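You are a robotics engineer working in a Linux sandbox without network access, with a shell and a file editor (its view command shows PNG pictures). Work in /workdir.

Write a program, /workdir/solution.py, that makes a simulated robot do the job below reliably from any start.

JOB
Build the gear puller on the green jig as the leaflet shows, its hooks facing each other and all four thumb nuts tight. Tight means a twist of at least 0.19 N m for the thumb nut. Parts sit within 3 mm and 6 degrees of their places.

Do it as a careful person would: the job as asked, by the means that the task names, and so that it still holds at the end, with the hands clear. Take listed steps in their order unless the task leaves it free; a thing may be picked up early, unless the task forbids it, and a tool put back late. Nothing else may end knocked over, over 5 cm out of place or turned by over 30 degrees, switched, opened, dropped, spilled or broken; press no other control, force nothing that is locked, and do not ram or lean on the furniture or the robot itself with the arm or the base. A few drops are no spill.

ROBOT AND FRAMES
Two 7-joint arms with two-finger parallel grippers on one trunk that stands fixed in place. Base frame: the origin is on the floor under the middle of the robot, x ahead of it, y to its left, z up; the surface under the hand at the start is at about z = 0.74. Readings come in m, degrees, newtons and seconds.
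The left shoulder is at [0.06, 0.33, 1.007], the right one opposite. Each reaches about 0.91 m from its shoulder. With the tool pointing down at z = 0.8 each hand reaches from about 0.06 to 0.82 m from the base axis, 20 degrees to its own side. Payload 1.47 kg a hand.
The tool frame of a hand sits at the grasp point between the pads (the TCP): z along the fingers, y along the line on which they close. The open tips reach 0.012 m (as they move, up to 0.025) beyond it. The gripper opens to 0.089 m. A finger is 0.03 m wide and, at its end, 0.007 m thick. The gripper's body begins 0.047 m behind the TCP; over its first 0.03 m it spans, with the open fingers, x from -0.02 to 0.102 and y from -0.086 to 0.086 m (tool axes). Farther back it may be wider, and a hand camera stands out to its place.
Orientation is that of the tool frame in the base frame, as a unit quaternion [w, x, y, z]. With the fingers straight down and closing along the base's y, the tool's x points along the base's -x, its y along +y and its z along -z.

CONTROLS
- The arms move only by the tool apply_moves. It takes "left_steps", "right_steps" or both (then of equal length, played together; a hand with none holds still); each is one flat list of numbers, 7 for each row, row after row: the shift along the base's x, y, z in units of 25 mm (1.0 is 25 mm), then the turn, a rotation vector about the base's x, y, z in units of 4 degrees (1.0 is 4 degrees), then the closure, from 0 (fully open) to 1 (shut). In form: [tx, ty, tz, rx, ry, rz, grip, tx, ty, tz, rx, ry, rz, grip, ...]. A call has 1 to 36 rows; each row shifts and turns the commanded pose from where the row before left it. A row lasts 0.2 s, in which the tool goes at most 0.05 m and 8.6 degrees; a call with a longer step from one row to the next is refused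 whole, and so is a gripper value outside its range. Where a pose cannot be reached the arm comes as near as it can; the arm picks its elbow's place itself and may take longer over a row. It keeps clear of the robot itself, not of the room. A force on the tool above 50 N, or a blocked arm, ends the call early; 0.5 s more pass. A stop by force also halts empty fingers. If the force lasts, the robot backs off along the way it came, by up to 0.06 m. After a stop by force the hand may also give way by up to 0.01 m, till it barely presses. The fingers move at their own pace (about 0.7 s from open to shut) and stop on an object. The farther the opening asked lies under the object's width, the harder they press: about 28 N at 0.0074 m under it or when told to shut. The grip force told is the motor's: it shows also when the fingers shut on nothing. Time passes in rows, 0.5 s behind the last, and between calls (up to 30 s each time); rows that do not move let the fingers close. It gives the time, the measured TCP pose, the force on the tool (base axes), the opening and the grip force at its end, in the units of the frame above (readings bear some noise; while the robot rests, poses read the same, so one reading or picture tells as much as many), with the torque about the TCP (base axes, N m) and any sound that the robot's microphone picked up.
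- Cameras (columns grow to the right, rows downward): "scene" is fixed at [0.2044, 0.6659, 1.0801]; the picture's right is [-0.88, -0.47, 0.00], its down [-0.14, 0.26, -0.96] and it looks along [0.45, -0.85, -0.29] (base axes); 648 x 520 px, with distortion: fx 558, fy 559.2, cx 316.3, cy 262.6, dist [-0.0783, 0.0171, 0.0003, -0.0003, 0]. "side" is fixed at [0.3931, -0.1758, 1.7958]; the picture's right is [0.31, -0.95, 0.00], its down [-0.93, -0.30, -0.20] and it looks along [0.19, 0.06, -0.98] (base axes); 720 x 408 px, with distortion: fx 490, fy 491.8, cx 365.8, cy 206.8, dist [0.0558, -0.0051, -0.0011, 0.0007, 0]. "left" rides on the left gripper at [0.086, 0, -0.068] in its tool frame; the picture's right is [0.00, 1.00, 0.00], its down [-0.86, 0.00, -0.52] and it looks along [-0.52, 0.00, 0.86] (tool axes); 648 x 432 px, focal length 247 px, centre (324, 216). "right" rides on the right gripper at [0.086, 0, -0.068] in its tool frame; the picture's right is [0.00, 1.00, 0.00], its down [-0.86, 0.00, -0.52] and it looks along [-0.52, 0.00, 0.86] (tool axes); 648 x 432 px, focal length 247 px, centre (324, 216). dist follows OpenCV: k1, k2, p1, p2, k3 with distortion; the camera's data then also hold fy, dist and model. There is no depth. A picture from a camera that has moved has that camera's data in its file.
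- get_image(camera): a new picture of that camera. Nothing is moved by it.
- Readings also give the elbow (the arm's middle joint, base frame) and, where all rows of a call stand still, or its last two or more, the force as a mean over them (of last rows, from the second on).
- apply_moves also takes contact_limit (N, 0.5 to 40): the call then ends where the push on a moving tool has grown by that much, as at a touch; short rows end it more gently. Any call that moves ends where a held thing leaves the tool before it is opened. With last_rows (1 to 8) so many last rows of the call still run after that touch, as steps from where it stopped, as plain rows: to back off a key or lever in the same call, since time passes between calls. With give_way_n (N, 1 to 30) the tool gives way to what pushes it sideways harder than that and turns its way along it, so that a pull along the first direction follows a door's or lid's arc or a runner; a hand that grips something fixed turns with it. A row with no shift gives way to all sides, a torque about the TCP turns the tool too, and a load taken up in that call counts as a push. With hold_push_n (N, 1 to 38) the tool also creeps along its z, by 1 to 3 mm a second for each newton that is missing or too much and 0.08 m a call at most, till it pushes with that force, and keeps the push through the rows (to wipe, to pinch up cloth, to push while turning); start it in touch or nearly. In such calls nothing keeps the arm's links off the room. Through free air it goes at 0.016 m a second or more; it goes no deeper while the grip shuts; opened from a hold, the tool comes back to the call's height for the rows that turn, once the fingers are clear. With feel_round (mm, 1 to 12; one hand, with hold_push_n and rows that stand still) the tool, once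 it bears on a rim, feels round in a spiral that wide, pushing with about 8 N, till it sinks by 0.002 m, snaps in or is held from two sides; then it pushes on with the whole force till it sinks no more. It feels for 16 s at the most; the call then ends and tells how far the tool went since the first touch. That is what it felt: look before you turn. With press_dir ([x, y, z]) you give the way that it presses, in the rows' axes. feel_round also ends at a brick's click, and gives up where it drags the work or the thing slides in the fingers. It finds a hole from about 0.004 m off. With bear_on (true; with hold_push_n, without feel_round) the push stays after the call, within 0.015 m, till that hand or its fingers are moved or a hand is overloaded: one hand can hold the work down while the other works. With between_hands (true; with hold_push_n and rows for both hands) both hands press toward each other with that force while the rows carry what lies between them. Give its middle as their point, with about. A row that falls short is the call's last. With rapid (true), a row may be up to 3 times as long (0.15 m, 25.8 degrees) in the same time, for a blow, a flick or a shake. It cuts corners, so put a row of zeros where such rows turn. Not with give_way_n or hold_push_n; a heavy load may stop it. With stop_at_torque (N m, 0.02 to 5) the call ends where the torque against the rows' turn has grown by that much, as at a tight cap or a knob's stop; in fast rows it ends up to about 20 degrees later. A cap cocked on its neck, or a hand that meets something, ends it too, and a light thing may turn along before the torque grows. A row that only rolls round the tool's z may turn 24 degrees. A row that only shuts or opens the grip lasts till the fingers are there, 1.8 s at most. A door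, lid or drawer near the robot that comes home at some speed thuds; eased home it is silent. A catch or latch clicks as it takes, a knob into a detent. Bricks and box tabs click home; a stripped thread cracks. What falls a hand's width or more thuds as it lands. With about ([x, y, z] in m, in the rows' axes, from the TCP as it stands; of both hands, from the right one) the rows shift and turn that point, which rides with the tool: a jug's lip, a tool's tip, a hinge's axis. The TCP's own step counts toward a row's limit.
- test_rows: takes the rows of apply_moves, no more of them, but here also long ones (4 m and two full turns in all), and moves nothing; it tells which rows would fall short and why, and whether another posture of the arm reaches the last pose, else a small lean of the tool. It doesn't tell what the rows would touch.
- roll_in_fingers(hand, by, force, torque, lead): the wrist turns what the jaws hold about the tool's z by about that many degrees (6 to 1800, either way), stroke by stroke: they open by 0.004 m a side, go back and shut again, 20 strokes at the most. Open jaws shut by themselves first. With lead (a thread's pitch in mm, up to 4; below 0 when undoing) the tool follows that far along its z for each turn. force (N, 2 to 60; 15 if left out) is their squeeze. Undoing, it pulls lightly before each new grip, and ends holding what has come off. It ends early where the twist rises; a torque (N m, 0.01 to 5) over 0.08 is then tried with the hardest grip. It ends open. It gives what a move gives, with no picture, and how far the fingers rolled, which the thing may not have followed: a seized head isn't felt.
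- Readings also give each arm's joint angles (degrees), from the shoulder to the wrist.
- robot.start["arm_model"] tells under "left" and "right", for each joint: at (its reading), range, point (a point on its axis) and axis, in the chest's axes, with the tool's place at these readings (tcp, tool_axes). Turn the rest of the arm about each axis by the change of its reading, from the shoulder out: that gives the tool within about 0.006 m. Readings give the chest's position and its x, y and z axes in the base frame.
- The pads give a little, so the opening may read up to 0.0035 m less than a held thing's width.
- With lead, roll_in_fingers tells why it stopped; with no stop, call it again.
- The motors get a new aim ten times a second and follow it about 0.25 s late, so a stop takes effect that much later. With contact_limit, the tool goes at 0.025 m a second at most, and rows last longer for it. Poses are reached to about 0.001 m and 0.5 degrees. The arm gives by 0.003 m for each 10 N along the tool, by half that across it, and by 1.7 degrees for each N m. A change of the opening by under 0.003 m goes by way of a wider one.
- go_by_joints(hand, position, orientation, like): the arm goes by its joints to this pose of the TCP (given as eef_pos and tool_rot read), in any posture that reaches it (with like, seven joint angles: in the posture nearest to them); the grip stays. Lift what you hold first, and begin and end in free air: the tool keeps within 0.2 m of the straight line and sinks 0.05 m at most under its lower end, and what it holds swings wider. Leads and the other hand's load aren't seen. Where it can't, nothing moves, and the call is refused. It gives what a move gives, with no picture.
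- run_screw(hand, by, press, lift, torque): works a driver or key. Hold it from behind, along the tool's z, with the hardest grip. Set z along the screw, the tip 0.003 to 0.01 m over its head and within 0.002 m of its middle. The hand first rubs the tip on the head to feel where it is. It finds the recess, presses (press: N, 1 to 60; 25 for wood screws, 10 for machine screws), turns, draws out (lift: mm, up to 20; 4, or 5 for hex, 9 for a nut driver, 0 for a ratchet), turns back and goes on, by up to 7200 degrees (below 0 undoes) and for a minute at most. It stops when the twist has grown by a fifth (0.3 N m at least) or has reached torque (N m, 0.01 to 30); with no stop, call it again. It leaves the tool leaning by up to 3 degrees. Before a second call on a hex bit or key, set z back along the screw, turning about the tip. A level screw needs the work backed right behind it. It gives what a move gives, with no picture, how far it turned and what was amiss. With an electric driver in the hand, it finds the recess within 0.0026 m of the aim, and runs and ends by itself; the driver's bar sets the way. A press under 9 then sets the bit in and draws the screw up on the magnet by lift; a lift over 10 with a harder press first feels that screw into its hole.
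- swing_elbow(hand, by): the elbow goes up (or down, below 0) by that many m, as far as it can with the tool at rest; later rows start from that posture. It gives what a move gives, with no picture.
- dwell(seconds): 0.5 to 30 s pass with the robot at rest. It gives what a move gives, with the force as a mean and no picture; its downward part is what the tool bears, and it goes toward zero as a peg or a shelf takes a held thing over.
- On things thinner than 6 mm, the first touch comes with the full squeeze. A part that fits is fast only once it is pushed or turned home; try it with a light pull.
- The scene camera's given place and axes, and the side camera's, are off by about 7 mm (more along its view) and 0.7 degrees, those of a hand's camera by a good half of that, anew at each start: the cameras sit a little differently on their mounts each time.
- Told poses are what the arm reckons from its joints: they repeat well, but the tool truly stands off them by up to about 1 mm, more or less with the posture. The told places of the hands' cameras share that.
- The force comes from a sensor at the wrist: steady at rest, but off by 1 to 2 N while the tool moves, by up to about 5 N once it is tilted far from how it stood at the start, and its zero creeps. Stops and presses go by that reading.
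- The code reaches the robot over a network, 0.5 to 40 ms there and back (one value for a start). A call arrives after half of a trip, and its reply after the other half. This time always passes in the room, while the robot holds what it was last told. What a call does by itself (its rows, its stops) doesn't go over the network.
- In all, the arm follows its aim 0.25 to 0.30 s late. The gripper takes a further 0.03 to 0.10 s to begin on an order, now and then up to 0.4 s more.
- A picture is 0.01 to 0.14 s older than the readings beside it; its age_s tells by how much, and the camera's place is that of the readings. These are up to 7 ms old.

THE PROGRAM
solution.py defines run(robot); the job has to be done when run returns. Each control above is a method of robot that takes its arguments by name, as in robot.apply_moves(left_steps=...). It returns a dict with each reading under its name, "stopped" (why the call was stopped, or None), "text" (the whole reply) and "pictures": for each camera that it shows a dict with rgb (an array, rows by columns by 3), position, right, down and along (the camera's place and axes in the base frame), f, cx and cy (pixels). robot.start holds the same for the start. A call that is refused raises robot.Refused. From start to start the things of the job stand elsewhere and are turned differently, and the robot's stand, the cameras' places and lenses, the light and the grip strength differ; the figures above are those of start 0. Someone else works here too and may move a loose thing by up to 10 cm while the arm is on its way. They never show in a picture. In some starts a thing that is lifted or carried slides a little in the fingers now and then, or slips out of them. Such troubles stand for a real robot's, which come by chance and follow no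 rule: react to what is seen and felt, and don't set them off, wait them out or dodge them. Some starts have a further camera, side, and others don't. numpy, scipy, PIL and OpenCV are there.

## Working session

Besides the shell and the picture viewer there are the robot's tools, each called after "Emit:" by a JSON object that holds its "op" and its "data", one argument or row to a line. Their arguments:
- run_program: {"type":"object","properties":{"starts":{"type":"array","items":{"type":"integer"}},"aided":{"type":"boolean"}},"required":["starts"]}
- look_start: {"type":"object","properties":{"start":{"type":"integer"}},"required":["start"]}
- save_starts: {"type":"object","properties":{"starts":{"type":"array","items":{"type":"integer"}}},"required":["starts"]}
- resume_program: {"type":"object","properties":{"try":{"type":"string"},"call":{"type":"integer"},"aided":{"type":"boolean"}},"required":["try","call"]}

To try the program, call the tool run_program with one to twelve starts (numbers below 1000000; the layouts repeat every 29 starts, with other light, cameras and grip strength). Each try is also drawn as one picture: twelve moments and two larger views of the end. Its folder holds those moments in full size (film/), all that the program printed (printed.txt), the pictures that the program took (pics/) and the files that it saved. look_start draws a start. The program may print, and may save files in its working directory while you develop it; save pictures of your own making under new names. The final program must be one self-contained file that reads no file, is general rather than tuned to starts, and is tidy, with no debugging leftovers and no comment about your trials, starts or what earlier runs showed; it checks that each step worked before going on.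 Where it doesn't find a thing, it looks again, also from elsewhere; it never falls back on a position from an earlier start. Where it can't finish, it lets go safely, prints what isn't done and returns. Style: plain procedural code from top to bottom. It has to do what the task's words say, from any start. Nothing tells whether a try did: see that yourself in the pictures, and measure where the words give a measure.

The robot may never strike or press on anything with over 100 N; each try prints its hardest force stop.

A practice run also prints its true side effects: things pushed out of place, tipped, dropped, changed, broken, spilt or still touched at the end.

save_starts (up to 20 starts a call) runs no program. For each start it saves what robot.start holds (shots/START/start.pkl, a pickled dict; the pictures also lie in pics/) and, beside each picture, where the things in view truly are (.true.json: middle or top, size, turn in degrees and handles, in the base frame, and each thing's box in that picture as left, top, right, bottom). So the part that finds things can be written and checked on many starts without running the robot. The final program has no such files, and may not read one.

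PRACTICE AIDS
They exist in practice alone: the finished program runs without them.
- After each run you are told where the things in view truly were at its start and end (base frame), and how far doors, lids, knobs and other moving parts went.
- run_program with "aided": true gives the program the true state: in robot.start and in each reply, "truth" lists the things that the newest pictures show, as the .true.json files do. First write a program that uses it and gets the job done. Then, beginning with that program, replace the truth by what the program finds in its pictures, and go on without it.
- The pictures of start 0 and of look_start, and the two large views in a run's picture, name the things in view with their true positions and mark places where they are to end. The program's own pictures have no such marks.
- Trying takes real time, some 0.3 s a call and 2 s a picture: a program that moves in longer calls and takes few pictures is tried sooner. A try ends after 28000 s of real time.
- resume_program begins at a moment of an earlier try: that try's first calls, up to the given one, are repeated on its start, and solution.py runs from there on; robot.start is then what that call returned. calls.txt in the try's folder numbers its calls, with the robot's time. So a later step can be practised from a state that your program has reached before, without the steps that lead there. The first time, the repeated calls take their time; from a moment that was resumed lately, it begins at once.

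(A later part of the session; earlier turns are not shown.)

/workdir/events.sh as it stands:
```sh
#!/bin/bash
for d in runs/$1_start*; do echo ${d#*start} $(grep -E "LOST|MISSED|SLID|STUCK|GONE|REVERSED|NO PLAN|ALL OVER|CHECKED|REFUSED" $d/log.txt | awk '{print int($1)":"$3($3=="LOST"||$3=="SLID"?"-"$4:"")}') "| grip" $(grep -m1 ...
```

Emit:
{"op": "run_program", "data": {
  "starts": [124,125,126,127,128,129,130,131,132,133,134,135]
}}

```text
start 124: the program ran to its end; ended at 1135 s after 634 calls; force stops 0; side effects: none; picture: runs/023_start124/film.png
truly, at the start (base frame, m): puller bolt middle [0.434, -0.071, 0.76], turned 39.0 degrees; puller bolt middle [0.576, 0.103, 0.76], turned 46.0 degrees; puller bolt middle [0.396, 0.175, 0.76], turned -2.0 degrees; puller bolt middle [0.458, -0.134, 0.76], turned -81.0 degrees; link strap middle [0.642, 0.181, 0.757], turned -85.0 degrees; link strap middle [0.694, 0.184, 0.757], turned -89.0 degrees; link strap middle [0.746, 0.186, 0.757], turned -84.0 degrees; link strap middle [0.798, 0.189, 0.757], turned -87.0 degrees; red puller yoke middle [0.7, 0.056, 0.748], turned -99.0 degrees; puller leg middle [0.685, -0.28, 0.748], turned 69.0 degrees; puller leg middle [0.74, -0.123, 0.748], turned -68.0 degrees; thumb nut middle [0.625, -0.381, 0.748], turned 82.0 degrees; thumb nut middle [0.305, -0.148, 0.748], turned 97.0 degrees; thumb nut middle [0.487, 0.076, 0.748], turned -179.0 degrees; thumb nut middle [0.529, -0.375, 0.748], turned -152.0 degrees; brass ferrule middle [0.568, 0.345, 0.747], turned -90.0 degrees
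truly, at the end (base frame, m): puller bolt middle [0.59, -0.009, 0.767], turned 20.0 degrees; puller bolt middle [0.64, -0.033, 0.767], turned 22.0 degrees; puller bolt middle [0.64, -0.097, 0.767], turned -99.0 degrees; puller bolt middle [0.59, -0.121, 0.767], turned -100.0 degrees; link strap middle [0.615, -0.021, 0.754], turned 154.0 degrees; link strap middle [0.615, -0.02, 0.774], turned -26.0 degrees; link strap middle [0.615, -0.109, 0.754], turned 25.0 degrees; link strap middle [0.615, -0.108, 0.774], turned -154.0 degrees; red puller yoke middle [0.639, -0.064, 0.764], turned -90.0 degrees; puller leg middle [0.547, -0.013, 0.764], turned 89.0 degrees; puller leg middle [0.546, -0.117, 0.764], turned -89.0 degrees; thumb nut middle [0.64, -0.033, 0.784], turned 83.0 degrees; thumb nut middle [0.59, -0.121, 0.784], turned -81.0 degrees; thumb nut middle [0.59, -0.009, 0.784], turned 133.0 degrees; thumb nut middle [0.64, -0.097, 0.784], turned -162.0 degrees; brass ferrule middle [0.54, 0.4, 0.747], turned -90.0 degrees

start 125: the program ran to its end; ended at 943 s after 533 calls; force stops 0; side effects: none; picture: runs/023_start125/film.png
truly, at the start (base frame, m): puller bolt middle [0.749, 0.081, 0.76], turned 147.0 degrees; puller bolt middle [0.703, -0.143, 0.76], turned 120.0 degrees; puller bolt middle [0.479, -0.062, 0.76], turned 28.0 degrees; puller bolt middle [0.372, 0.053, 0.76], turned -20.0 degrees; link strap middle [0.606, 0.22, 0.757], turned -89.0 degrees; link strap middle [0.658, 0.22, 0.757], turned -93.0 degrees; link strap middle [0.71, 0.219, 0.757], turned -88.0 degrees; link strap middle [0.762, 0.218, 0.757], turned -91.0 degrees; red puller yoke middle [0.644, 0.066, 0.748], turned -102.0 degrees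; puller leg middle [0.597, -0.172, 0.748], turned 83.0 degrees; puller leg middle [0.733, -0.237, 0.748], turned 1.0 degrees; thumb nut middle [0.64, -0.239, 0.748], turned 72.0 degrees; thumb nut middle [0.457, -0.351, 0.748], turned 13.0 degrees; thumb nut middle [0.471, -0.114, 0.748], turned -11.0 degrees; thumb nut middle [0.756, -0.04, 0.748], turned -128.0 degrees; brass ferrule middle [0.568, 0.345, 0.747], turned -90.0 degrees
truly, at the end (base frame, m): puller bolt middle [0.59, -0.121, 0.767], turned 141.0 degrees; puller bolt middle [0.59, -0.009, 0.767], turned 140.0 degrees; puller bolt middle [0.64, -0.097, 0.767], turned 82.0 degrees; puller bolt middle [0.64, -0.033, 0.767], turned -38.0 degrees; link strap middle [0.615, -0.021, 0.754], turned -26.0 degrees; link strap middle [0.615, -0.021, 0.774], turned -25.0 degrees; link strap middle [0.615, -0.108, 0.754], turned 25.0 degrees; link strap middle [0.615, -0.108, 0.774], turned 26.0 degrees; red puller yoke middle [0.639, -0.065, 0.764], turned -90.0 degrees; puller leg middle [0.547, -0.013, 0.764], turned 89.0 degrees; puller leg middle [0.547, -0.117, 0.764], turned -89.0 degrees; thumb nut middle [0.64, -0.097, 0.784], turned 39.0 degrees; thumb nut middle [0.64, -0.033, 0.784], turned 16.0 degrees; thumb nut middle [0.59, -0.009, 0.784], turned -15.0 degrees; thumb nut middle [0.59, -0.121, 0.784], turned 142.0 degrees; brass ferrule middle [0.54, 0.4, 0.747], turned -90.0 degrees

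start 126: the program ran to its end; ended at 982 s after 535 calls; force stops 0; side effects: none; picture: runs/023_start126/film.png
truly, at the start (base frame, m): puller bolt middle [0.672, -0.115, 0.76], turned -161.0 degrees; puller bolt middle [0.737, 0.179, 0.76], turned 173.0 degrees; puller bolt middle [0.73, -0.174, 0.76], turned -27.0 degrees; puller bolt middle [0.773, -0.101, 0.76], turned -153.0 degrees; link strap middle [0.469, 0.265, 0.757], turned -117.0 degrees; link strap middle [0.515, 0.24, 0.757], turned -121.0 degrees; link strap middle [0.56, 0.215, 0.757], turned -116.0 degrees; link strap middle [0.606, 0.189, 0.757], turned -119.0 degrees; red puller yoke middle [0.677, 0.063, 0.748], turned -58.0 degrees; puller leg middle [0.649, -0.185, 0.748], turned 108.0 degrees; puller leg middle [0.769, -0.366, 0.748], turned -96.0 degrees; thumb nut middle [0.427, -0.19, 0.748], turned -57.0 degrees; thumb nut middle [0.647, -0.278, 0.748], turned -162.0 degrees; thumb nut middle [0.677, -0.341, 0.748], turned -113.0 degrees; thumb nut middle [0.579, -0.262, 0.748], turned 89.0 degrees; strap rest middle [0.538, 0.227, 0.747], turned -29.0 degrees
truly, at the end (base frame, m): puller bolt middle [0.64, -0.097, 0.767], turned -159.0 degrees; puller bolt middle [0.64, -0.033, 0.767], turned 82.0 degrees; puller bolt middle [0.59, -0.009, 0.767], turned 20.0 degrees; puller bolt middle [0.59, -0.121, 0.767], turned 141.0 degrees; link strap middle [0.615, -0.109, 0.754], turned -155.0 degrees; link strap middle [0.615, -0.021, 0.754], turned 154.0 degrees; link strap middle [0.615, -0.108, 0.774], turned -155.0 degrees; link strap middle [0.615, -0.021, 0.774], turned 155.0 degrees; red puller yoke middle [0.639, -0.065, 0.764], turned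 -90.0 degrees; puller leg middle [0.547, -0.014, 0.764], turned 90.0 degrees; puller leg middle [0.547, -0.117, 0.764], turned -88.0 degrees; thumb nut middle [0.59, -0.009, 0.784], turned -75.0 degrees; thumb nut middle [0.64, -0.097, 0.784], turned 177.0 degrees; thumb nut middle [0.64, -0.033, 0.784], turned -112.0 degrees; thumb nut middle [0.59, -0.121, 0.784], turned 77.0 degrees; plumb bob middle [0.492, -0.657, 0.749], turned -86.0 degrees

start 127: the program ran to its end; ended at 1261 s after 692 calls; force stops 0; side effects: none; picture: runs/023_start127/film.png
truly, at the start (base frame, m): puller bolt middle [0.473, 0.073, 0.76], turned 121.0 degrees; puller bolt middle [0.611, 0.2, 0.76], turned 35.0 degrees; puller bolt middle [0.482, -0.071, 0.76], turned 88.0 degrees; puller bolt middle [0.79, -0.04, 0.76], turned 126.0 degrees; link strap middle [0.527, 0.302, 0.757], turned -79.0 degrees; link strap middle [0.579, 0.311, 0.757], turned -83.0 degrees; link strap middle [0.63, 0.319, 0.757], turned -78.0 degrees; link strap middle [0.681, 0.328, 0.757], turned -81.0 degrees; red puller yoke middle [0.708, 0.129, 0.748], turned -84.0 degrees; puller leg middle [0.649, -0.152, 0.748], turned 85.0 degrees; puller leg middle [0.514, -0.258, 0.748], turned -70.0 degrees; thumb nut middle [0.424, 0.093, 0.747], turned -49.0 degrees; thumb nut middle [0.691, -0.037, 0.748], turned -125.0 degrees; thumb nut middle [0.758, -0.222, 0.748], turned 88.0 degrees; thumb nut middle [0.701, 0.017, 0.748], turned 112.0 degrees; strap rest middle [0.604, 0.315, 0.747], turned 9.0 degrees
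truly, at the end (base frame, m): puller bolt middle [0.64, -0.047, 0.767], turned 82.0 degrees; puller bolt middle [0.64, 0.017, 0.767], turned 22.0 degrees; puller bolt middle [0.59, 0.041, 0.767], turned 80.0 degrees; puller bolt middle [0.59, -0.071, 0.767], turned 138.0 degrees; link strap middle [0.615, 0.029, 0.754], turned -26.0 degrees; link strap middle [0.616, 0.029, 0.774], turned -26.0 degrees; link strap middle [0.615, -0.059, 0.754], turned 25.0 degrees; link strap middle [0.615, -0.058, 0.774], turned 25.0 degrees; red puller yoke middle [0.639, -0.015, 0.764], turned -89.0 degrees; puller leg middle [0.546, 0.036, 0.764], turned 91.0 degrees; puller leg middle [0.547, -0.066, 0.764], turned -89.0 degrees; thumb nut middle [0.64, 0.017, 0.784], turned -83.0 degrees; thumb nut middle [0.64, -0.047, 0.784], turned -175.0 degrees; thumb nut middle [0.59, -0.071, 0.784], turned 123.0 degrees; thumb nut middle [0.59, 0.041, 0.784], turned 89.0 degrees; plumb bob middle [0.492, -0.607, 0.749], turned -86.0 degrees

start 128: the program ran to its end; ended at 1142 s after 613 calls; force stops 0; side effects: none; picture: runs/023_start128/film.png
truly, at the start (base frame, m): puller bolt middle [0.454, -0.083, 0.76], turned -46.0 degrees; puller bolt middle [0.58, 0.165, 0.76], turned 85.0 degrees; puller bolt middle [0.666, 0.195, 0.76], turned -33.0 degrees; puller bolt middle [0.592, 0.076, 0.76], turned -47.0 degrees; link strap middle [0.545, 0.312, 0.757], turned -83.0 degrees; link strap middle [0.596, 0.317, 0.757], turned -87.0 degrees; link strap middle [0.648, 0.321, 0.757], turned -82.0 degrees; link strap middle [0.7, 0.326, 0.757], turned -85.0 degrees; red puller yoke middle [0.718, 0.083, 0.748], turned 170.0 degrees; puller leg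 middle [0.651, -0.114, 0.748], turned 94.0 degrees; puller leg middle [0.707, -0.223, 0.748], turned -77.0 degrees; thumb nut middle [0.548, -0.299, 0.748], turned 158.0 degrees; thumb nut middle [0.535, -0.118, 0.748], turned 70.0 degrees; thumb nut middle [0.394, -0.02, 0.748], turned -14.0 degrees; thumb nut middle [0.802, -0.327, 0.748], turned 83.0 degrees; strap rest middle [0.622, 0.319, 0.747], turned 5.0 degrees
truly, at the end (base frame, m): puller bolt middle [0.59, 0.041, 0.767], turned -40.0 degrees; puller bolt middle [0.64, 0.017, 0.767], turned 82.0 degrees; puller bolt middle [0.64, -0.047, 0.767], turned -38.0 degrees; puller bolt middle [0.59, -0.071, 0.767], turned 140.0 degrees; link strap middle [0.615, 0.029, 0.754], turned -26.0 degrees; link strap middle [0.615, -0.058, 0.774], turned 25.0 degrees; link strap middle [0.615, -0.059, 0.754], turned 26.0 degrees; link strap middle [0.615, 0.029, 0.774], turned -26.0 degrees; red puller yoke middle [0.639, -0.015, 0.764], turned -90.0 degrees; puller leg middle [0.547, 0.036, 0.764], turned 90.0 degrees; puller leg middle [0.547, -0.067, 0.764], turned -89.0 degrees; thumb nut middle [0.64, 0.017, 0.784], turned 159.0 degrees; thumb nut middle [0.59, 0.041, 0.784], turned -25.0 degrees; thumb nut middle [0.64, -0.047, 0.784], turned -62.0 degrees; thumb nut middle [0.59, -0.071, 0.784], turned 64.0 degrees; plumb bob middle [0.492, -0.607, 0.749], turned -86.0 degrees

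start 129: the program ran to its end; ended at 1229 s after 689 calls; force stops 0; side effects: none; picture: runs/023_start129/film.png
truly, at the start (base frame, m): puller bolt middle [0.48, 0.237, 0.76], turned 112.0 degrees; puller bolt middle [0.489, 0.191, 0.76], turned -42.0 degrees; puller bolt middle [0.391, -0.186, 0.76], turned -44.0 degrees; puller bolt middle [0.76, -0.142, 0.76], turned -77.0 degrees; link strap middle [0.606, 0.118, 0.757], turned -87.0 degrees; link strap middle [0.658, 0.119, 0.757], turned -91.0 degrees; link strap middle [0.71, 0.119, 0.757], turned -86.0 degrees; link strap middle [0.762, 0.12, 0.757], turned -89.0 degrees; red puller yoke middle [0.621, -0.02, 0.748], turned -106.0 degrees; puller leg middle [0.73, -0.335, 0.748], turned 106.0 degrees; puller leg middle [0.715, -0.233, 0.748], turned -25.0 degrees; thumb nut middle [0.576, -0.384, 0.748], turned 111.0 degrees; thumb nut middle [0.634, -0.34, 0.748], turned 39.0 degrees; thumb nut middle [0.439, -0.256, 0.748], turned 161.0 degrees; thumb nut middle [0.688, -0.454, 0.748], turned 53.0 degrees; brass ferrule middle [0.568, 0.245, 0.747], turned -90.0 degrees
truly, at the end (base frame, m): puller bolt middle [0.64, -0.133, 0.767], turned 82.0 degrees; puller bolt middle [0.64, -0.197, 0.767], turned -99.0 degrees; puller bolt middle [0.59, -0.109, 0.767], turned -39.0 degrees; puller bolt middle [0.59, -0.221, 0.767], turned -162.0 degrees; link strap middle [0.615, -0.121, 0.754], turned 155.0 degrees; link strap middle [0.616, -0.121, 0.774], turned -26.0 degrees; link strap middle [0.615, -0.208, 0.754], turned -155.0 degrees; link strap middle [0.615, -0.208, 0.774], turned -154.0 degrees; red puller yoke middle [0.639, -0.165, 0.764], turned -89.0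 degrees; puller leg middle [0.547, -0.114, 0.764], turned 91.0 degrees; puller leg middle [0.547, -0.217, 0.764], turned -88.0 degrees; thumb nut middle [0.59, -0.221, 0.784], turned 88.0 degrees; thumb nut middle [0.64, -0.133, 0.784], turned 24.0 degrees; thumb nut middle [0.64, -0.197, 0.784], turned 129.0 degrees; thumb nut middle [0.59, -0.109, 0.784], turned 66.0 degrees; longest screwdriver shank middle [0.68, 0.515, 0.814], turned -70.0 degrees

start 130: the program ran to its end; ended at 2124 s after 1443 calls; force stops 0; side effects: none; picture: runs/023_start130/film.png
truly, at the start (base frame, m): puller bolt middle [0.728, 0.283, 0.76], turned -145.0 degrees; puller bolt middle [0.864, 0.371, 0.76], turned 123.0 degrees; puller bolt middle [0.657, 0.128, 0.76], turned -121.0 degrees; puller bolt middle [0.781, 0.057, 0.76], turned 37.0 degrees; link strap middle [0.624, 0.202, 0.757], turned -95.0 degrees; link strap middle [0.676, 0.196, 0.757], turned -99.0 degrees; link strap middle [0.727, 0.189, 0.757], turned -94.0 degrees; link strap middle [0.779, 0.182, 0.757], turned -97.0 degrees; red puller yoke middle [0.464, 0.212, 0.748], turned 149.0 degrees; puller leg middle [0.736, -0.177, 0.748], turned 113.0 degrees; puller leg middle [0.738, -0.084, 0.748], turned 124.0 degrees; thumb nut middle [0.494, 0.017, 0.748], turned -15.0 degrees; thumb nut middle [0.737, -0.246, 0.748], turned -86.0 degrees; thumb nut middle [0.425, -0.055, 0.748], turned 27.0 degrees; thumb nut middle [0.547, -0.125, 0.748], turned 133.0 degrees; strap rest middle [0.702, 0.192, 0.747], turned -7.0 degrees
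truly, at the end (base frame, m): puller bolt middle [0.69, 0.067, 0.767], turned -150.0 degrees; puller bolt middle [0.64, -0.021, 0.767], turned 90.0 degrees; puller bolt middle [0.69, 0.004, 0.767], turned -150.0 degrees; puller bolt middle [0.64, 0.091, 0.767], turned 30.0 degrees; link strap middle [0.665, 0.079, 0.754], turned -25.0 degrees; link strap middle [0.666, -0.008, 0.754], turned 27.0 degrees; link strap middle [0.728, 0.172, 0.765], turned -85.0 degrees; link strap middle [0.665, 0.079, 0.774], turned -26.0 degrees; red puller yoke middle [0.688, 0.036, 0.764], turned -90.0 degrees; puller leg middle [0.597, 0.087, 0.764], turned 89.0 degrees; puller leg middle [0.598, -0.017, 0.764], turned -89.0 degrees; thumb nut middle [0.494, 0.017, 0.748], turned -15.0 degrees; thumb nut middle [0.737, -0.246, 0.748], turned -86.0 degrees; thumb nut middle [0.425, -0.055, 0.748], turned 27.0 degrees; thumb nut middle [0.547, -0.125, 0.748], turned 133.0 degrees; plumb bob middle [0.542, -0.557, 0.749], turned -86.0 degrees
Not done: these parts aren't in place: strap, nut, nut, nut, nut

start 131: the program ran to its end; ended at 1247 s after 689 calls; force stops 0; side effects: none; picture: runs/023_start131/film.png
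truly, at the start (base frame, m): puller bolt middle [0.493, 0.147, 0.76], turned -84.0 degrees; puller bolt middle [0.48, 0.199, 0.76], turned -79.0 degrees; puller bolt middle [0.703, -0.038, 0.76], turned 9.0 degrees; puller bolt middle [0.742, -0.065, 0.76], turned -127.0 degrees; link strap middle [0.596, 0.349, 0.757], turned -91.0 degrees; link strap middle [0.648, 0.346, 0.757], turned -95.0 degrees; link strap middle [0.7, 0.344, 0.757], turned -90.0 degrees; link strap middle [0.752, 0.341, 0.757], turned -93.0 degrees; red puller yoke middle [0.728, 0.19, 0.748], turned 166.0 degrees; puller leg middle [0.638, -0.151, 0.748], turned 110.0 degrees; puller leg middle [0.752, 0.074, 0.748], turned 77.0 degrees; thumb nut middle [0.567, -0.078, 0.748], turned 109.0 degrees; thumb nut middle [0.823, -0.219, 0.748], turned 147.0 degrees; thumb nut middle [0.438, -0.128, 0.748], turned -161.0 degrees; thumb nut middle [0.448, 0.023, 0.748], turned 179.0 degrees; plumb bob middle [0.492, -0.557, 0.749], turned -86.0 degrees
truly, at the end (base frame, m): puller bolt middle [0.64, 0.067, 0.767], turned -98.0 degrees; puller bolt middle [0.64, 0.003, 0.767], turned -98.0 degrees; puller bolt middle [0.59, 0.091, 0.767], turned 21.0 degrees; puller bolt middle [0.59, -0.021, 0.767], turned -161.0 degrees; link strap middle [0.615, 0.079, 0.774], turned 154.0 degrees; link strap middle [0.615, 0.079, 0.754], turned 154.0 degrees; link strap middle [0.615, -0.009, 0.774], turned -155.0 degrees; link strap middle [0.615, -0.009, 0.754], turned -155.0 degrees; red puller yoke middle [0.639, 0.035, 0.764], turned -90.0 degrees; puller leg middle [0.547, 0.086, 0.764], turned 91.0 degrees; puller leg middle [0.546, -0.017, 0.764], turned -89.0 degrees; thumb nut middle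 [0.64, 0.003, 0.784], turned 125.0 degrees; thumb nut middle [0.59, -0.021, 0.784], turned 143.0 degrees; thumb nut middle [0.59, 0.091, 0.784], turned -179.0 degrees; thumb nut middle [0.64, 0.067, 0.784], turned 164.0 degrees; plumb bob middle [0.492, -0.557, 0.749], turned -86.0 degrees

start 132: the program ran to its end; ended at 1271 s after 704 calls; force stops 0; side effects: none; picture: runs/023_start132/film.png
truly, at the start (base frame, m): puller bolt middle [0.502, -0.028, 0.76], turned 55.0 degrees; puller bolt middle [0.61, -0.011, 0.76], turned 125.0 degrees; puller bolt middle [0.438, 0.095, 0.76], turned -178.0 degrees; puller bolt middle [0.511, 0.423, 0.76], turned -143.0 degrees; link strap middle [0.573, 0.42, 0.757], turned -99.0 degrees; link strap middle [0.624, 0.41, 0.757], turned -103.0 degrees; link strap middle [0.675, 0.4, 0.757], turned -98.0 degrees; link strap middle [0.726, 0.39, 0.757], turned -101.0 degrees; red puller yoke middle [0.646, 0.254, 0.748], turned -113.0 degrees; puller leg middle [0.718, 0.059, 0.748], turned 80.0 degrees; puller leg middle [0.422, -0.002, 0.748], turned -71.0 degrees; thumb nut middle [0.742, -0.092, 0.748], turned 57.0 degrees; thumb nut middle [0.718, -0.184, 0.748], turned -70.0 degrees; thumb nut middle [0.571, -0.261, 0.748], turned 27.0 degrees; thumb nut middle [0.607, -0.195, 0.748], turned 36.0 degrees; brass ferrule middle [0.568, 0.495, 0.747], turned -90.0 degrees
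truly, at the end (base frame, m): puller bolt middle [0.64, 0.117, 0.767], turned 82.0 degrees; puller bolt middle [0.64, 0.053, 0.767], turned 142.0 degrees; puller bolt middle [0.59, 0.141, 0.767], turned -159.0 degrees; puller bolt middle [0.59, 0.029, 0.767], turned 138.0 degrees; link strap middle [0.615, 0.041, 0.754], turned -155.0 degrees; link strap middle [0.615, 0.129, 0.754], turned 154.0 degrees; link strap middle [0.615, 0.041, 0.774], turned -155.0 degrees; link strap middle [0.615, 0.129, 0.774], turned 154.0 degrees; red puller yoke middle [0.639, 0.086, 0.764], turned -89.0 degrees; puller leg middle [0.546, 0.136, 0.764], turned 90.0 degrees; puller leg middle [0.547, 0.033, 0.764], turned -89.0 degrees; thumb nut middle [0.59, 0.029, 0.784], turned 52.0 degrees; thumb nut middle [0.64, 0.053, 0.784], turned -85.0 degrees; thumb nut middle [0.59, 0.141, 0.784], turned 23.0 degrees; thumb nut middle [0.64, 0.117, 0.784], turned 18.0 degrees; plumb bob middle [0.492, -0.507, 0.749], turned -86.0 degrees

start 133: the program ran to its end; ended at 975 s after 543 calls; force stops 0; side effects: none; picture: runs/023_start133/film.png
truly, at the start (base frame, m): puller bolt middle [0.797, 0.345, 0.76], turned -16.0 degrees; puller bolt middle [0.718, -0.098, 0.76], turned -142.0 degrees; puller bolt middle [0.748, 0.042, 0.76], turned 4.0 degrees; puller bolt middle [0.562, 0.292, 0.76], turned -17.0 degrees; link strap middle [0.621, 0.267, 0.757], turned -86.0 degrees; link strap middle [0.673, 0.268, 0.757], turned -90.0 degrees; link strap middle [0.725, 0.27, 0.757], turned -85.0 degrees; link strap middle [0.777, 0.271, 0.757], turned -88.0 degrees; red puller yoke middle [0.735, 0.152, 0.748], turned -73.0 degrees; puller leg middle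 [0.798, -0.132, 0.748], turned 91.0 degrees; puller leg middle [0.755, -0.225, 0.748], turned -159.0 degrees; thumb nut middle [0.675, -0.203, 0.748], turned 178.0 degrees; thumb nut middle [0.467, -0.078, 0.748], turned -133.0 degrees; thumb nut middle [0.698, -0.368, 0.748], turned 159.0 degrees; thumb nut middle [0.55, -0.256, 0.748], turned 63.0 degrees; plumb bob middle [0.542, -0.607, 0.749], turned -86.0 degrees
truly, at the end (base frame, m): puller bolt middle [0.69, -0.047, 0.767], turned -38.0 degrees; puller bolt middle [0.64, 0.041, 0.767], turned -159.0 degrees; puller bolt middle [0.64, -0.071, 0.767], turned -41.0 degrees; puller bolt middle [0.69, 0.017, 0.767], turned -38.0 degrees; link strap middle [0.665, 0.029, 0.754], turned -26.0 degrees; link strap middle [0.665, 0.029, 0.774], turned -26.0 degrees; link strap middle [0.665, -0.059, 0.754], turned -154.0 degrees; link strap middle [0.665, -0.058, 0.774], turned 25.0 degrees; red puller yoke middle [0.689, -0.015, 0.764], turned -89.0 degrees; puller leg middle [0.596, 0.036, 0.764], turned 91.0 degrees; puller leg middle [0.596, -0.067, 0.764], turned -89.0 degrees; thumb nut middle [0.64, 0.041, 0.784], turned 164.0 degrees; thumb nut middle [0.69, 0.017, 0.784], turned -149.0 degrees; thumb nut middle [0.69, -0.047, 0.784], turned 157.0 degrees; thumb nut middle [0.64, -0.071, 0.784], turned 41.0 degrees; plumb bob middle [0.542, -0.607, 0.749], turned -86.0 degrees

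start 134: the program ran to its end; ended at 1101 s after 605 calls; force stops 0; side effects: none; picture: runs/023_start134/film.png
truly, at the start (base frame, m): puller bolt middle [0.832, 0.156, 0.76], turned -43.0 degrees; puller bolt middle [0.409, -0.168, 0.76], turned 110.0 degrees; puller bolt middle [0.797, -0.158, 0.76], turned 92.0 degrees; puller bolt middle [0.443, 0.015, 0.76], turned -103.0 degrees; link strap middle [0.544, 0.139, 0.757], turned -58.0 degrees; link strap middle [0.589, 0.165, 0.757], turned -62.0 degrees; link strap middle [0.634, 0.191, 0.757], turned -57.0 degrees; link strap middle [0.679, 0.217, 0.757], turned -60.0 degrees; red puller yoke middle [0.707, 0.016, 0.748], turned -67.0 degrees; puller leg middle [0.686, -0.277, 0.748], turned 75.0 degrees; puller leg middle [0.542, -0.403, 0.748], turned 87.0 degrees; thumb nut middle [0.455, -0.059, 0.748], turned -110.0 degrees; thumb nut middle [0.414, -0.107, 0.748], turned -147.0 degrees; thumb nut middle [0.779, -0.272, 0.748], turned 97.0 degrees; thumb nut middle [0.707, -0.347, 0.748], turned 151.0 degrees; brass ferrule middle [0.568, 0.295, 0.747], turned -90.0 degrees
truly, at the end (base frame, m): puller bolt middle [0.59, -0.171, 0.767], turned -159.0 degrees; puller bolt middle [0.64, -0.147, 0.767], turned 81.0 degrees; puller bolt middle [0.59, -0.059, 0.767], turned 21.0 degrees; puller bolt middle [0.64, -0.083, 0.767], turned -98.0 degrees; link strap middle [0.615, -0.071, 0.754], turned -26.0 degrees; link strap middle [0.615, -0.071, 0.774], turned -27.0 degrees; link strap middle [0.615, -0.158, 0.754], turned -154.0 degrees; link strap middle [0.615, -0.158, 0.774], turned 26.0 degrees; red puller yoke middle [0.639, -0.115, 0.764], turned -90.0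 degrees; puller leg middle [0.547, -0.064, 0.764], turned 90.0 degrees; puller leg middle [0.548, -0.167, 0.764], turned -88.0 degrees; thumb nut middle [0.59, -0.059, 0.784], turned -143.0 degrees; thumb nut middle [0.64, -0.147, 0.784], turned 172.0 degrees; thumb nut middle [0.59, -0.171, 0.784], turned 8.0 degrees; thumb nut middle [0.64, -0.083, 0.784], turned 149.0 degrees; brass ferrule middle [0.54, 0.35, 0.747], turned -90.0 degrees

start 135: the program ran to its end; ended at 905 s after 508 calls; force stops 0; side effects: none; picture: runs/023_start135/film.png
truly, at the start (base frame, m): puller bolt middle [0.499, -0.151, 0.76], turned 66.0 degrees; puller bolt middle [0.728, -0.098, 0.76], turned -62.0 degrees; puller bolt middle [0.481, 0.118, 0.76], turned 57.0 degrees; puller bolt middle [0.696, -0.017, 0.76], turned 132.0 degrees; link strap middle [0.544, 0.232, 0.757], turned -86.0 degrees; link strap middle [0.596, 0.234, 0.757], turned -90.0 degrees; link strap middle [0.648, 0.236, 0.757], turned -85.0 degrees; link strap middle [0.7, 0.238, 0.757], turned -88.0 degrees; red puller yoke middle [0.706, 0.078, 0.748], turned -89.0 degrees; puller leg middle [0.616, -0.121, 0.748], turned 94.0 degrees; puller leg middle [0.831, -0.253, 0.748], turned -49.0 degrees; thumb nut middle [0.728, -0.137, 0.748], turned -91.0 degrees; thumb nut middle [0.694, -0.212, 0.748], turned -36.0 degrees; thumb nut middle [0.633, 0.15, 0.748], turned 4.0 degrees; thumb nut middle [0.6, -0.186, 0.748], turned -114.0 degrees; longest screwdriver shank middle [0.68, 0.665, 0.814], turned -70.0 degrees
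truly, at the end (base frame, m): puller bolt middle [0.59, 0.041, 0.767], turned 81.0 degrees; puller bolt middle [0.59, -0.071, 0.767], turned -39.0 degrees; puller bolt middle [0.64, 0.017, 0.767], turned 22.0 degrees; puller bolt middle [0.64, -0.047, 0.767], turned 141.0 degrees; link strap middle [0.615, 0.029, 0.754], turned -26.0 degrees; link strap middle [0.615, 0.029, 0.774], turned -26.0 degrees; link strap middle [0.615, -0.059, 0.754], turned 25.0 degrees; link strap middle [0.615, -0.058, 0.774], turned 25.0 degrees; red puller yoke middle [0.639, -0.015, 0.764], turned -90.0 degrees; puller leg middle [0.547, 0.037, 0.764], turned 90.0 degrees; puller leg middle [0.547, -0.067, 0.764], turned -89.0 degrees; thumb nut middle [0.59, -0.071, 0.784], turned -98.0 degrees; thumb nut middle [0.59, 0.041, 0.784], turned -55.0 degrees; thumb nut middle [0.64, 0.017, 0.784], turned -39.0 degrees; thumb nut middle [0.64, -0.047, 0.784], turned -127.0 degrees; plumb bob middle [0.492, -0.607, 0.749], turned -86.0 degrees
```

```bash
cd /workdir && ./events.sh 023 | tail -60
```

```text
run 021 = stress (exp_drop2.py: drops anywhere, <=8) aided 47-58 after check_jig/is_double/earlier
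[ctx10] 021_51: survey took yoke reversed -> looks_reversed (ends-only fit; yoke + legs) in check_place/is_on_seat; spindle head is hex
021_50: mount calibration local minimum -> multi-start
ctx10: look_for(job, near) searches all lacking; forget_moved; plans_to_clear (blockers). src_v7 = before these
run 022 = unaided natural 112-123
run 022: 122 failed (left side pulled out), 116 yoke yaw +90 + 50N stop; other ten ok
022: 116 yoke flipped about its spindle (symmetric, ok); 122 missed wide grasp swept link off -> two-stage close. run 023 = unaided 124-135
124 108:LOST-bolt 248:LOST-strap 1000:LOST-nut | grip 27.9 | tighten 11@0.19True 14@0.19True 11@0.19True 4@0.26True
125 134:CHECKED | grip 28.3 | tighten 3@0.26True 8@0.26True 11@0.19True 3@0.26True
126 139:CHECKED | grip 24 | tighten 6@0.26True 17@0.19True 6@0.26True 4@0.26True
127 152:CHECKED 204:CHECKED | grip 23.8 | tighten 17@0.19True 12@0.26True 18@0.19True 16@0.26True
128 129:LOST-bolt 195:CHECKED 234:CHECKED | grip 28.2 | tighten 7@0.26True 10@0.26True 11@0.19True 6@0.26True
129 416:MISSED | grip 23.8 | tighten 17@0.19True 17@0.19True 10@0.26True 17@0.19True
130 128:CHECKED 187:LOST-strap 226:LOOK 291:LOOK 576:GONE 597:LOOK 712:MISSED 772:LOOK 834:LOOK 990:LOOK 1052:LOOK 1171:MISSED 1224:LOOK 1283:LOOK 1436:NO 1436:LOOK 1496:LOOK 1597:NO 1597:LOOK 1670:LOOK 1771:NO 1771:LOOK 1843:LOOK 1946:NO 1946:LOOK 2013:LOOK | grip | tighten Not done: these parts aren't in place: strap, nut, nut, nut, nut
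131 214:LOST-strap 259:CHECKED 296:CHECKED 313:LOST-strap 412:LOST-left | grip 27.9 | tighten 11@0.19True 11@0.19True 11@0.19True 11@0.19True
132 129:CHECKED | grip 24.5 | tighten 15@0.26True 17@0.19True 17@0.19True 18@0.19True
133 159:CHECKED | grip 27.5 | tighten 5@0.26True 11@0.19True 9@0.26True 11@0.19True
134 633:LOST-nut | grip 28.3 | tighten 11@0.19True 11@0.19True 8@0.26True 4@0.26True
135 131:SLID-bolt 182:SLID-bolt 776:LOST-nut | grip 28.2 | tighten 3@0.26True 4@0.26True 4@0.26True 4@0.26True
```

```bash
cd /workdir && wc -l src/* && ls runs/023_start130 && wc -l runs/023_start130/log.txt && cat runs/023_start130/printed.txt
```

```text
  148 src/a_geometry.py
   87 src/b_shapes.py
   94 src/c_fit.py
  319 src/d_find.py
  206 src/e_arm.py
  247 src/f_plan.py
  179 src/g_stock.py
  179 src/h_handle.py
  302 src/i_seat.py
   30 src/z_debug.py
 1791 total
calls.txt
film
film.png
log.txt
meta.pkl
pics
printed.txt
solution.py
2059 runs/023_start130/log.txt
Not done: these parts aren't in place: strap, nut, nut, nut, nut
```

```bash
cd /workdir && cat ev.sh logv.sh look.py crop.py; ./ev.sh 023_start130 170 800
```

```text
#!/bin/bash
# ev.sh RUN from to : events
grep -v '    \. ' runs/$1/log.txt | sed 's/ t-\?0.0,-\?0.0//g' | grep -E "${P:-FORCED|LOST|found|NO PLAN|MISSED|FELT|PUT DOWN|PICK|seated|SLID|STUCK|out [1-9]}" | awk -v a=$2 -v b=$3 '$1>=a && $1<=b' | cut -c1-${W:-118}
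#!/bin/bash
# logv.sh RUN from to [all]
awk -v a=$2 -v b=$3 '/^ *[0-9]+\.[0-9] #/ && $1>=a && $1<=b' runs/$1/log.txt | { [ -z "$4" ] && grep -v '    \. ' || cat; } | sed 's/ t-\?0.0,-\?0.0//g' | cut -c1-${W:-200}
# look.py RUN ids... : tiles with logged overlays ; rN = raw crop; fN = full picture
exec(open('off.py').read())
get,views=load_run(sys.argv[1]); ims=[]; size=320
for a in sys.argv[2:]:
    if a[0]=='f': ims.append(cv2.putText((255*(get(int(a[1:]))['rgb']/255.)**.75).astype(np.uint8),a,(2,14),0,.5,(255,0,0),1)); continue
    if a[0]=='r': ims.append(tile(get(int(a[1:])),[],a,size,170)); continue
    lo,hi=(list(map(int,a.split('-')))*2)[:2] if '-' not in a else map(int,a.split('-'))
    for i,line,items in views:
        if lo<=i<=hi: ims.append(tile(get(i),items,' '.join(line.split()[1:5])[:30],size))
sheet(ims,min(len(ims),6 if ims[0].shape[1]<400 else 3),'m')
# crop.py RUN:id:x,y,z ... : crops round a point
exec(open('off.py').read())
ims=[]
for a in sys.argv[1:]:
    r,i,c=a.split(':'); get,_=load_run(r); c=np.array([float(x) for x in c.split(',')])*MM
    for k in i.split('+'):
        p=get(int(k)); u=to_pixels(p,apply(p['view'],c)); im=overlay(p,[],u,200,200,2)
        ims.append(cv2.putText(im,'%s #%s'%(r,k),(2,14),0,.5,(255,0,0),1))
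sheet(ims,4,'m')
 170.1 #26 seated bolt 0.737 (-0.1 0.6 0.0 y1.0)
 170.1 #26 PICK strap left True 0.955 (727.6 189.4 780.2 y-94.5) 0.032 0.0002
 187.4 #27 LOST strap
 396.6 #68 found strap 0.401 (748.7 -169.9 755.0 y26.1)
 396.6 #68 PICK strap left True 0.962 (624.1 202.6 780.2 y-95.9) 0.032 0.0002
 430.4 #71 seated strap 0.706 (-1.1 -0.4 0.0 y0.2)
 430.4 #71 PICK strap left True 1.58 (675.9 196.0 780.2 y-99.5) 0.032 0.0002
 458.4 #74 seated strap 0.773 (-1.2 -0.0 0.0 y-0.1)
 458.4 #74 PICK yoke left True 7.58 (463.5 211.0 755.5 y-120.7) 0.0889 0.0015
 486.1 #77 seated yoke 0.536 (0.1 1.1 0.0 y-0.4)
 486.1 #77 PICK left leg right False 81 (736.7 -174.7 772.1 y23.0 t-30.8,-17.1) 0.028 0.002
 507.5 #78 PUT DOWN left leg (439.7 159.1 740.0 y90.0) (441.8 117.7 772.2 y90.0 t4.0,-35.9)
 519.9 #78 PICK left leg left True 6.71 (439.7 118.1 767.0 y90.0) 0.027 0.002
 550.7 #81 seated left leg 0.539 (0.2 -0.4 0.0 y0.3)
 550.7 #81 PICK right leg right True 12.2 (727.2 -85.6 767.0 y33.8) 0.0275 0.002
 576.1 #85 found right leg 0.647 (734.3 -64.4 740.0 y-142.3)
 663.1 #101 found strap 0.458 (592.6 108.4 770.3 y0.8 t0.7,5.8)
 663.1 #101 PICK right leg right True 18.4 (757.6 -46.4 769.7 y37.7 t-9.5,-7.3) 0.0275 0.002
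 697.5 #104 seated right leg 0.458 (0.2 0.6 0.0 y0.2)
 697.5 #104 PICK strap right False 29.8 (592.9 110.9 795.3 y0.8 t0.7,5.8) 0.032 0.0002
 712.4 #105 MISSED 0
 714.8 #105 PICK strap right False 31.6 (595.3 111.2 795.3 y179.9 t0.8,5.8) 0.032 0.0002
```

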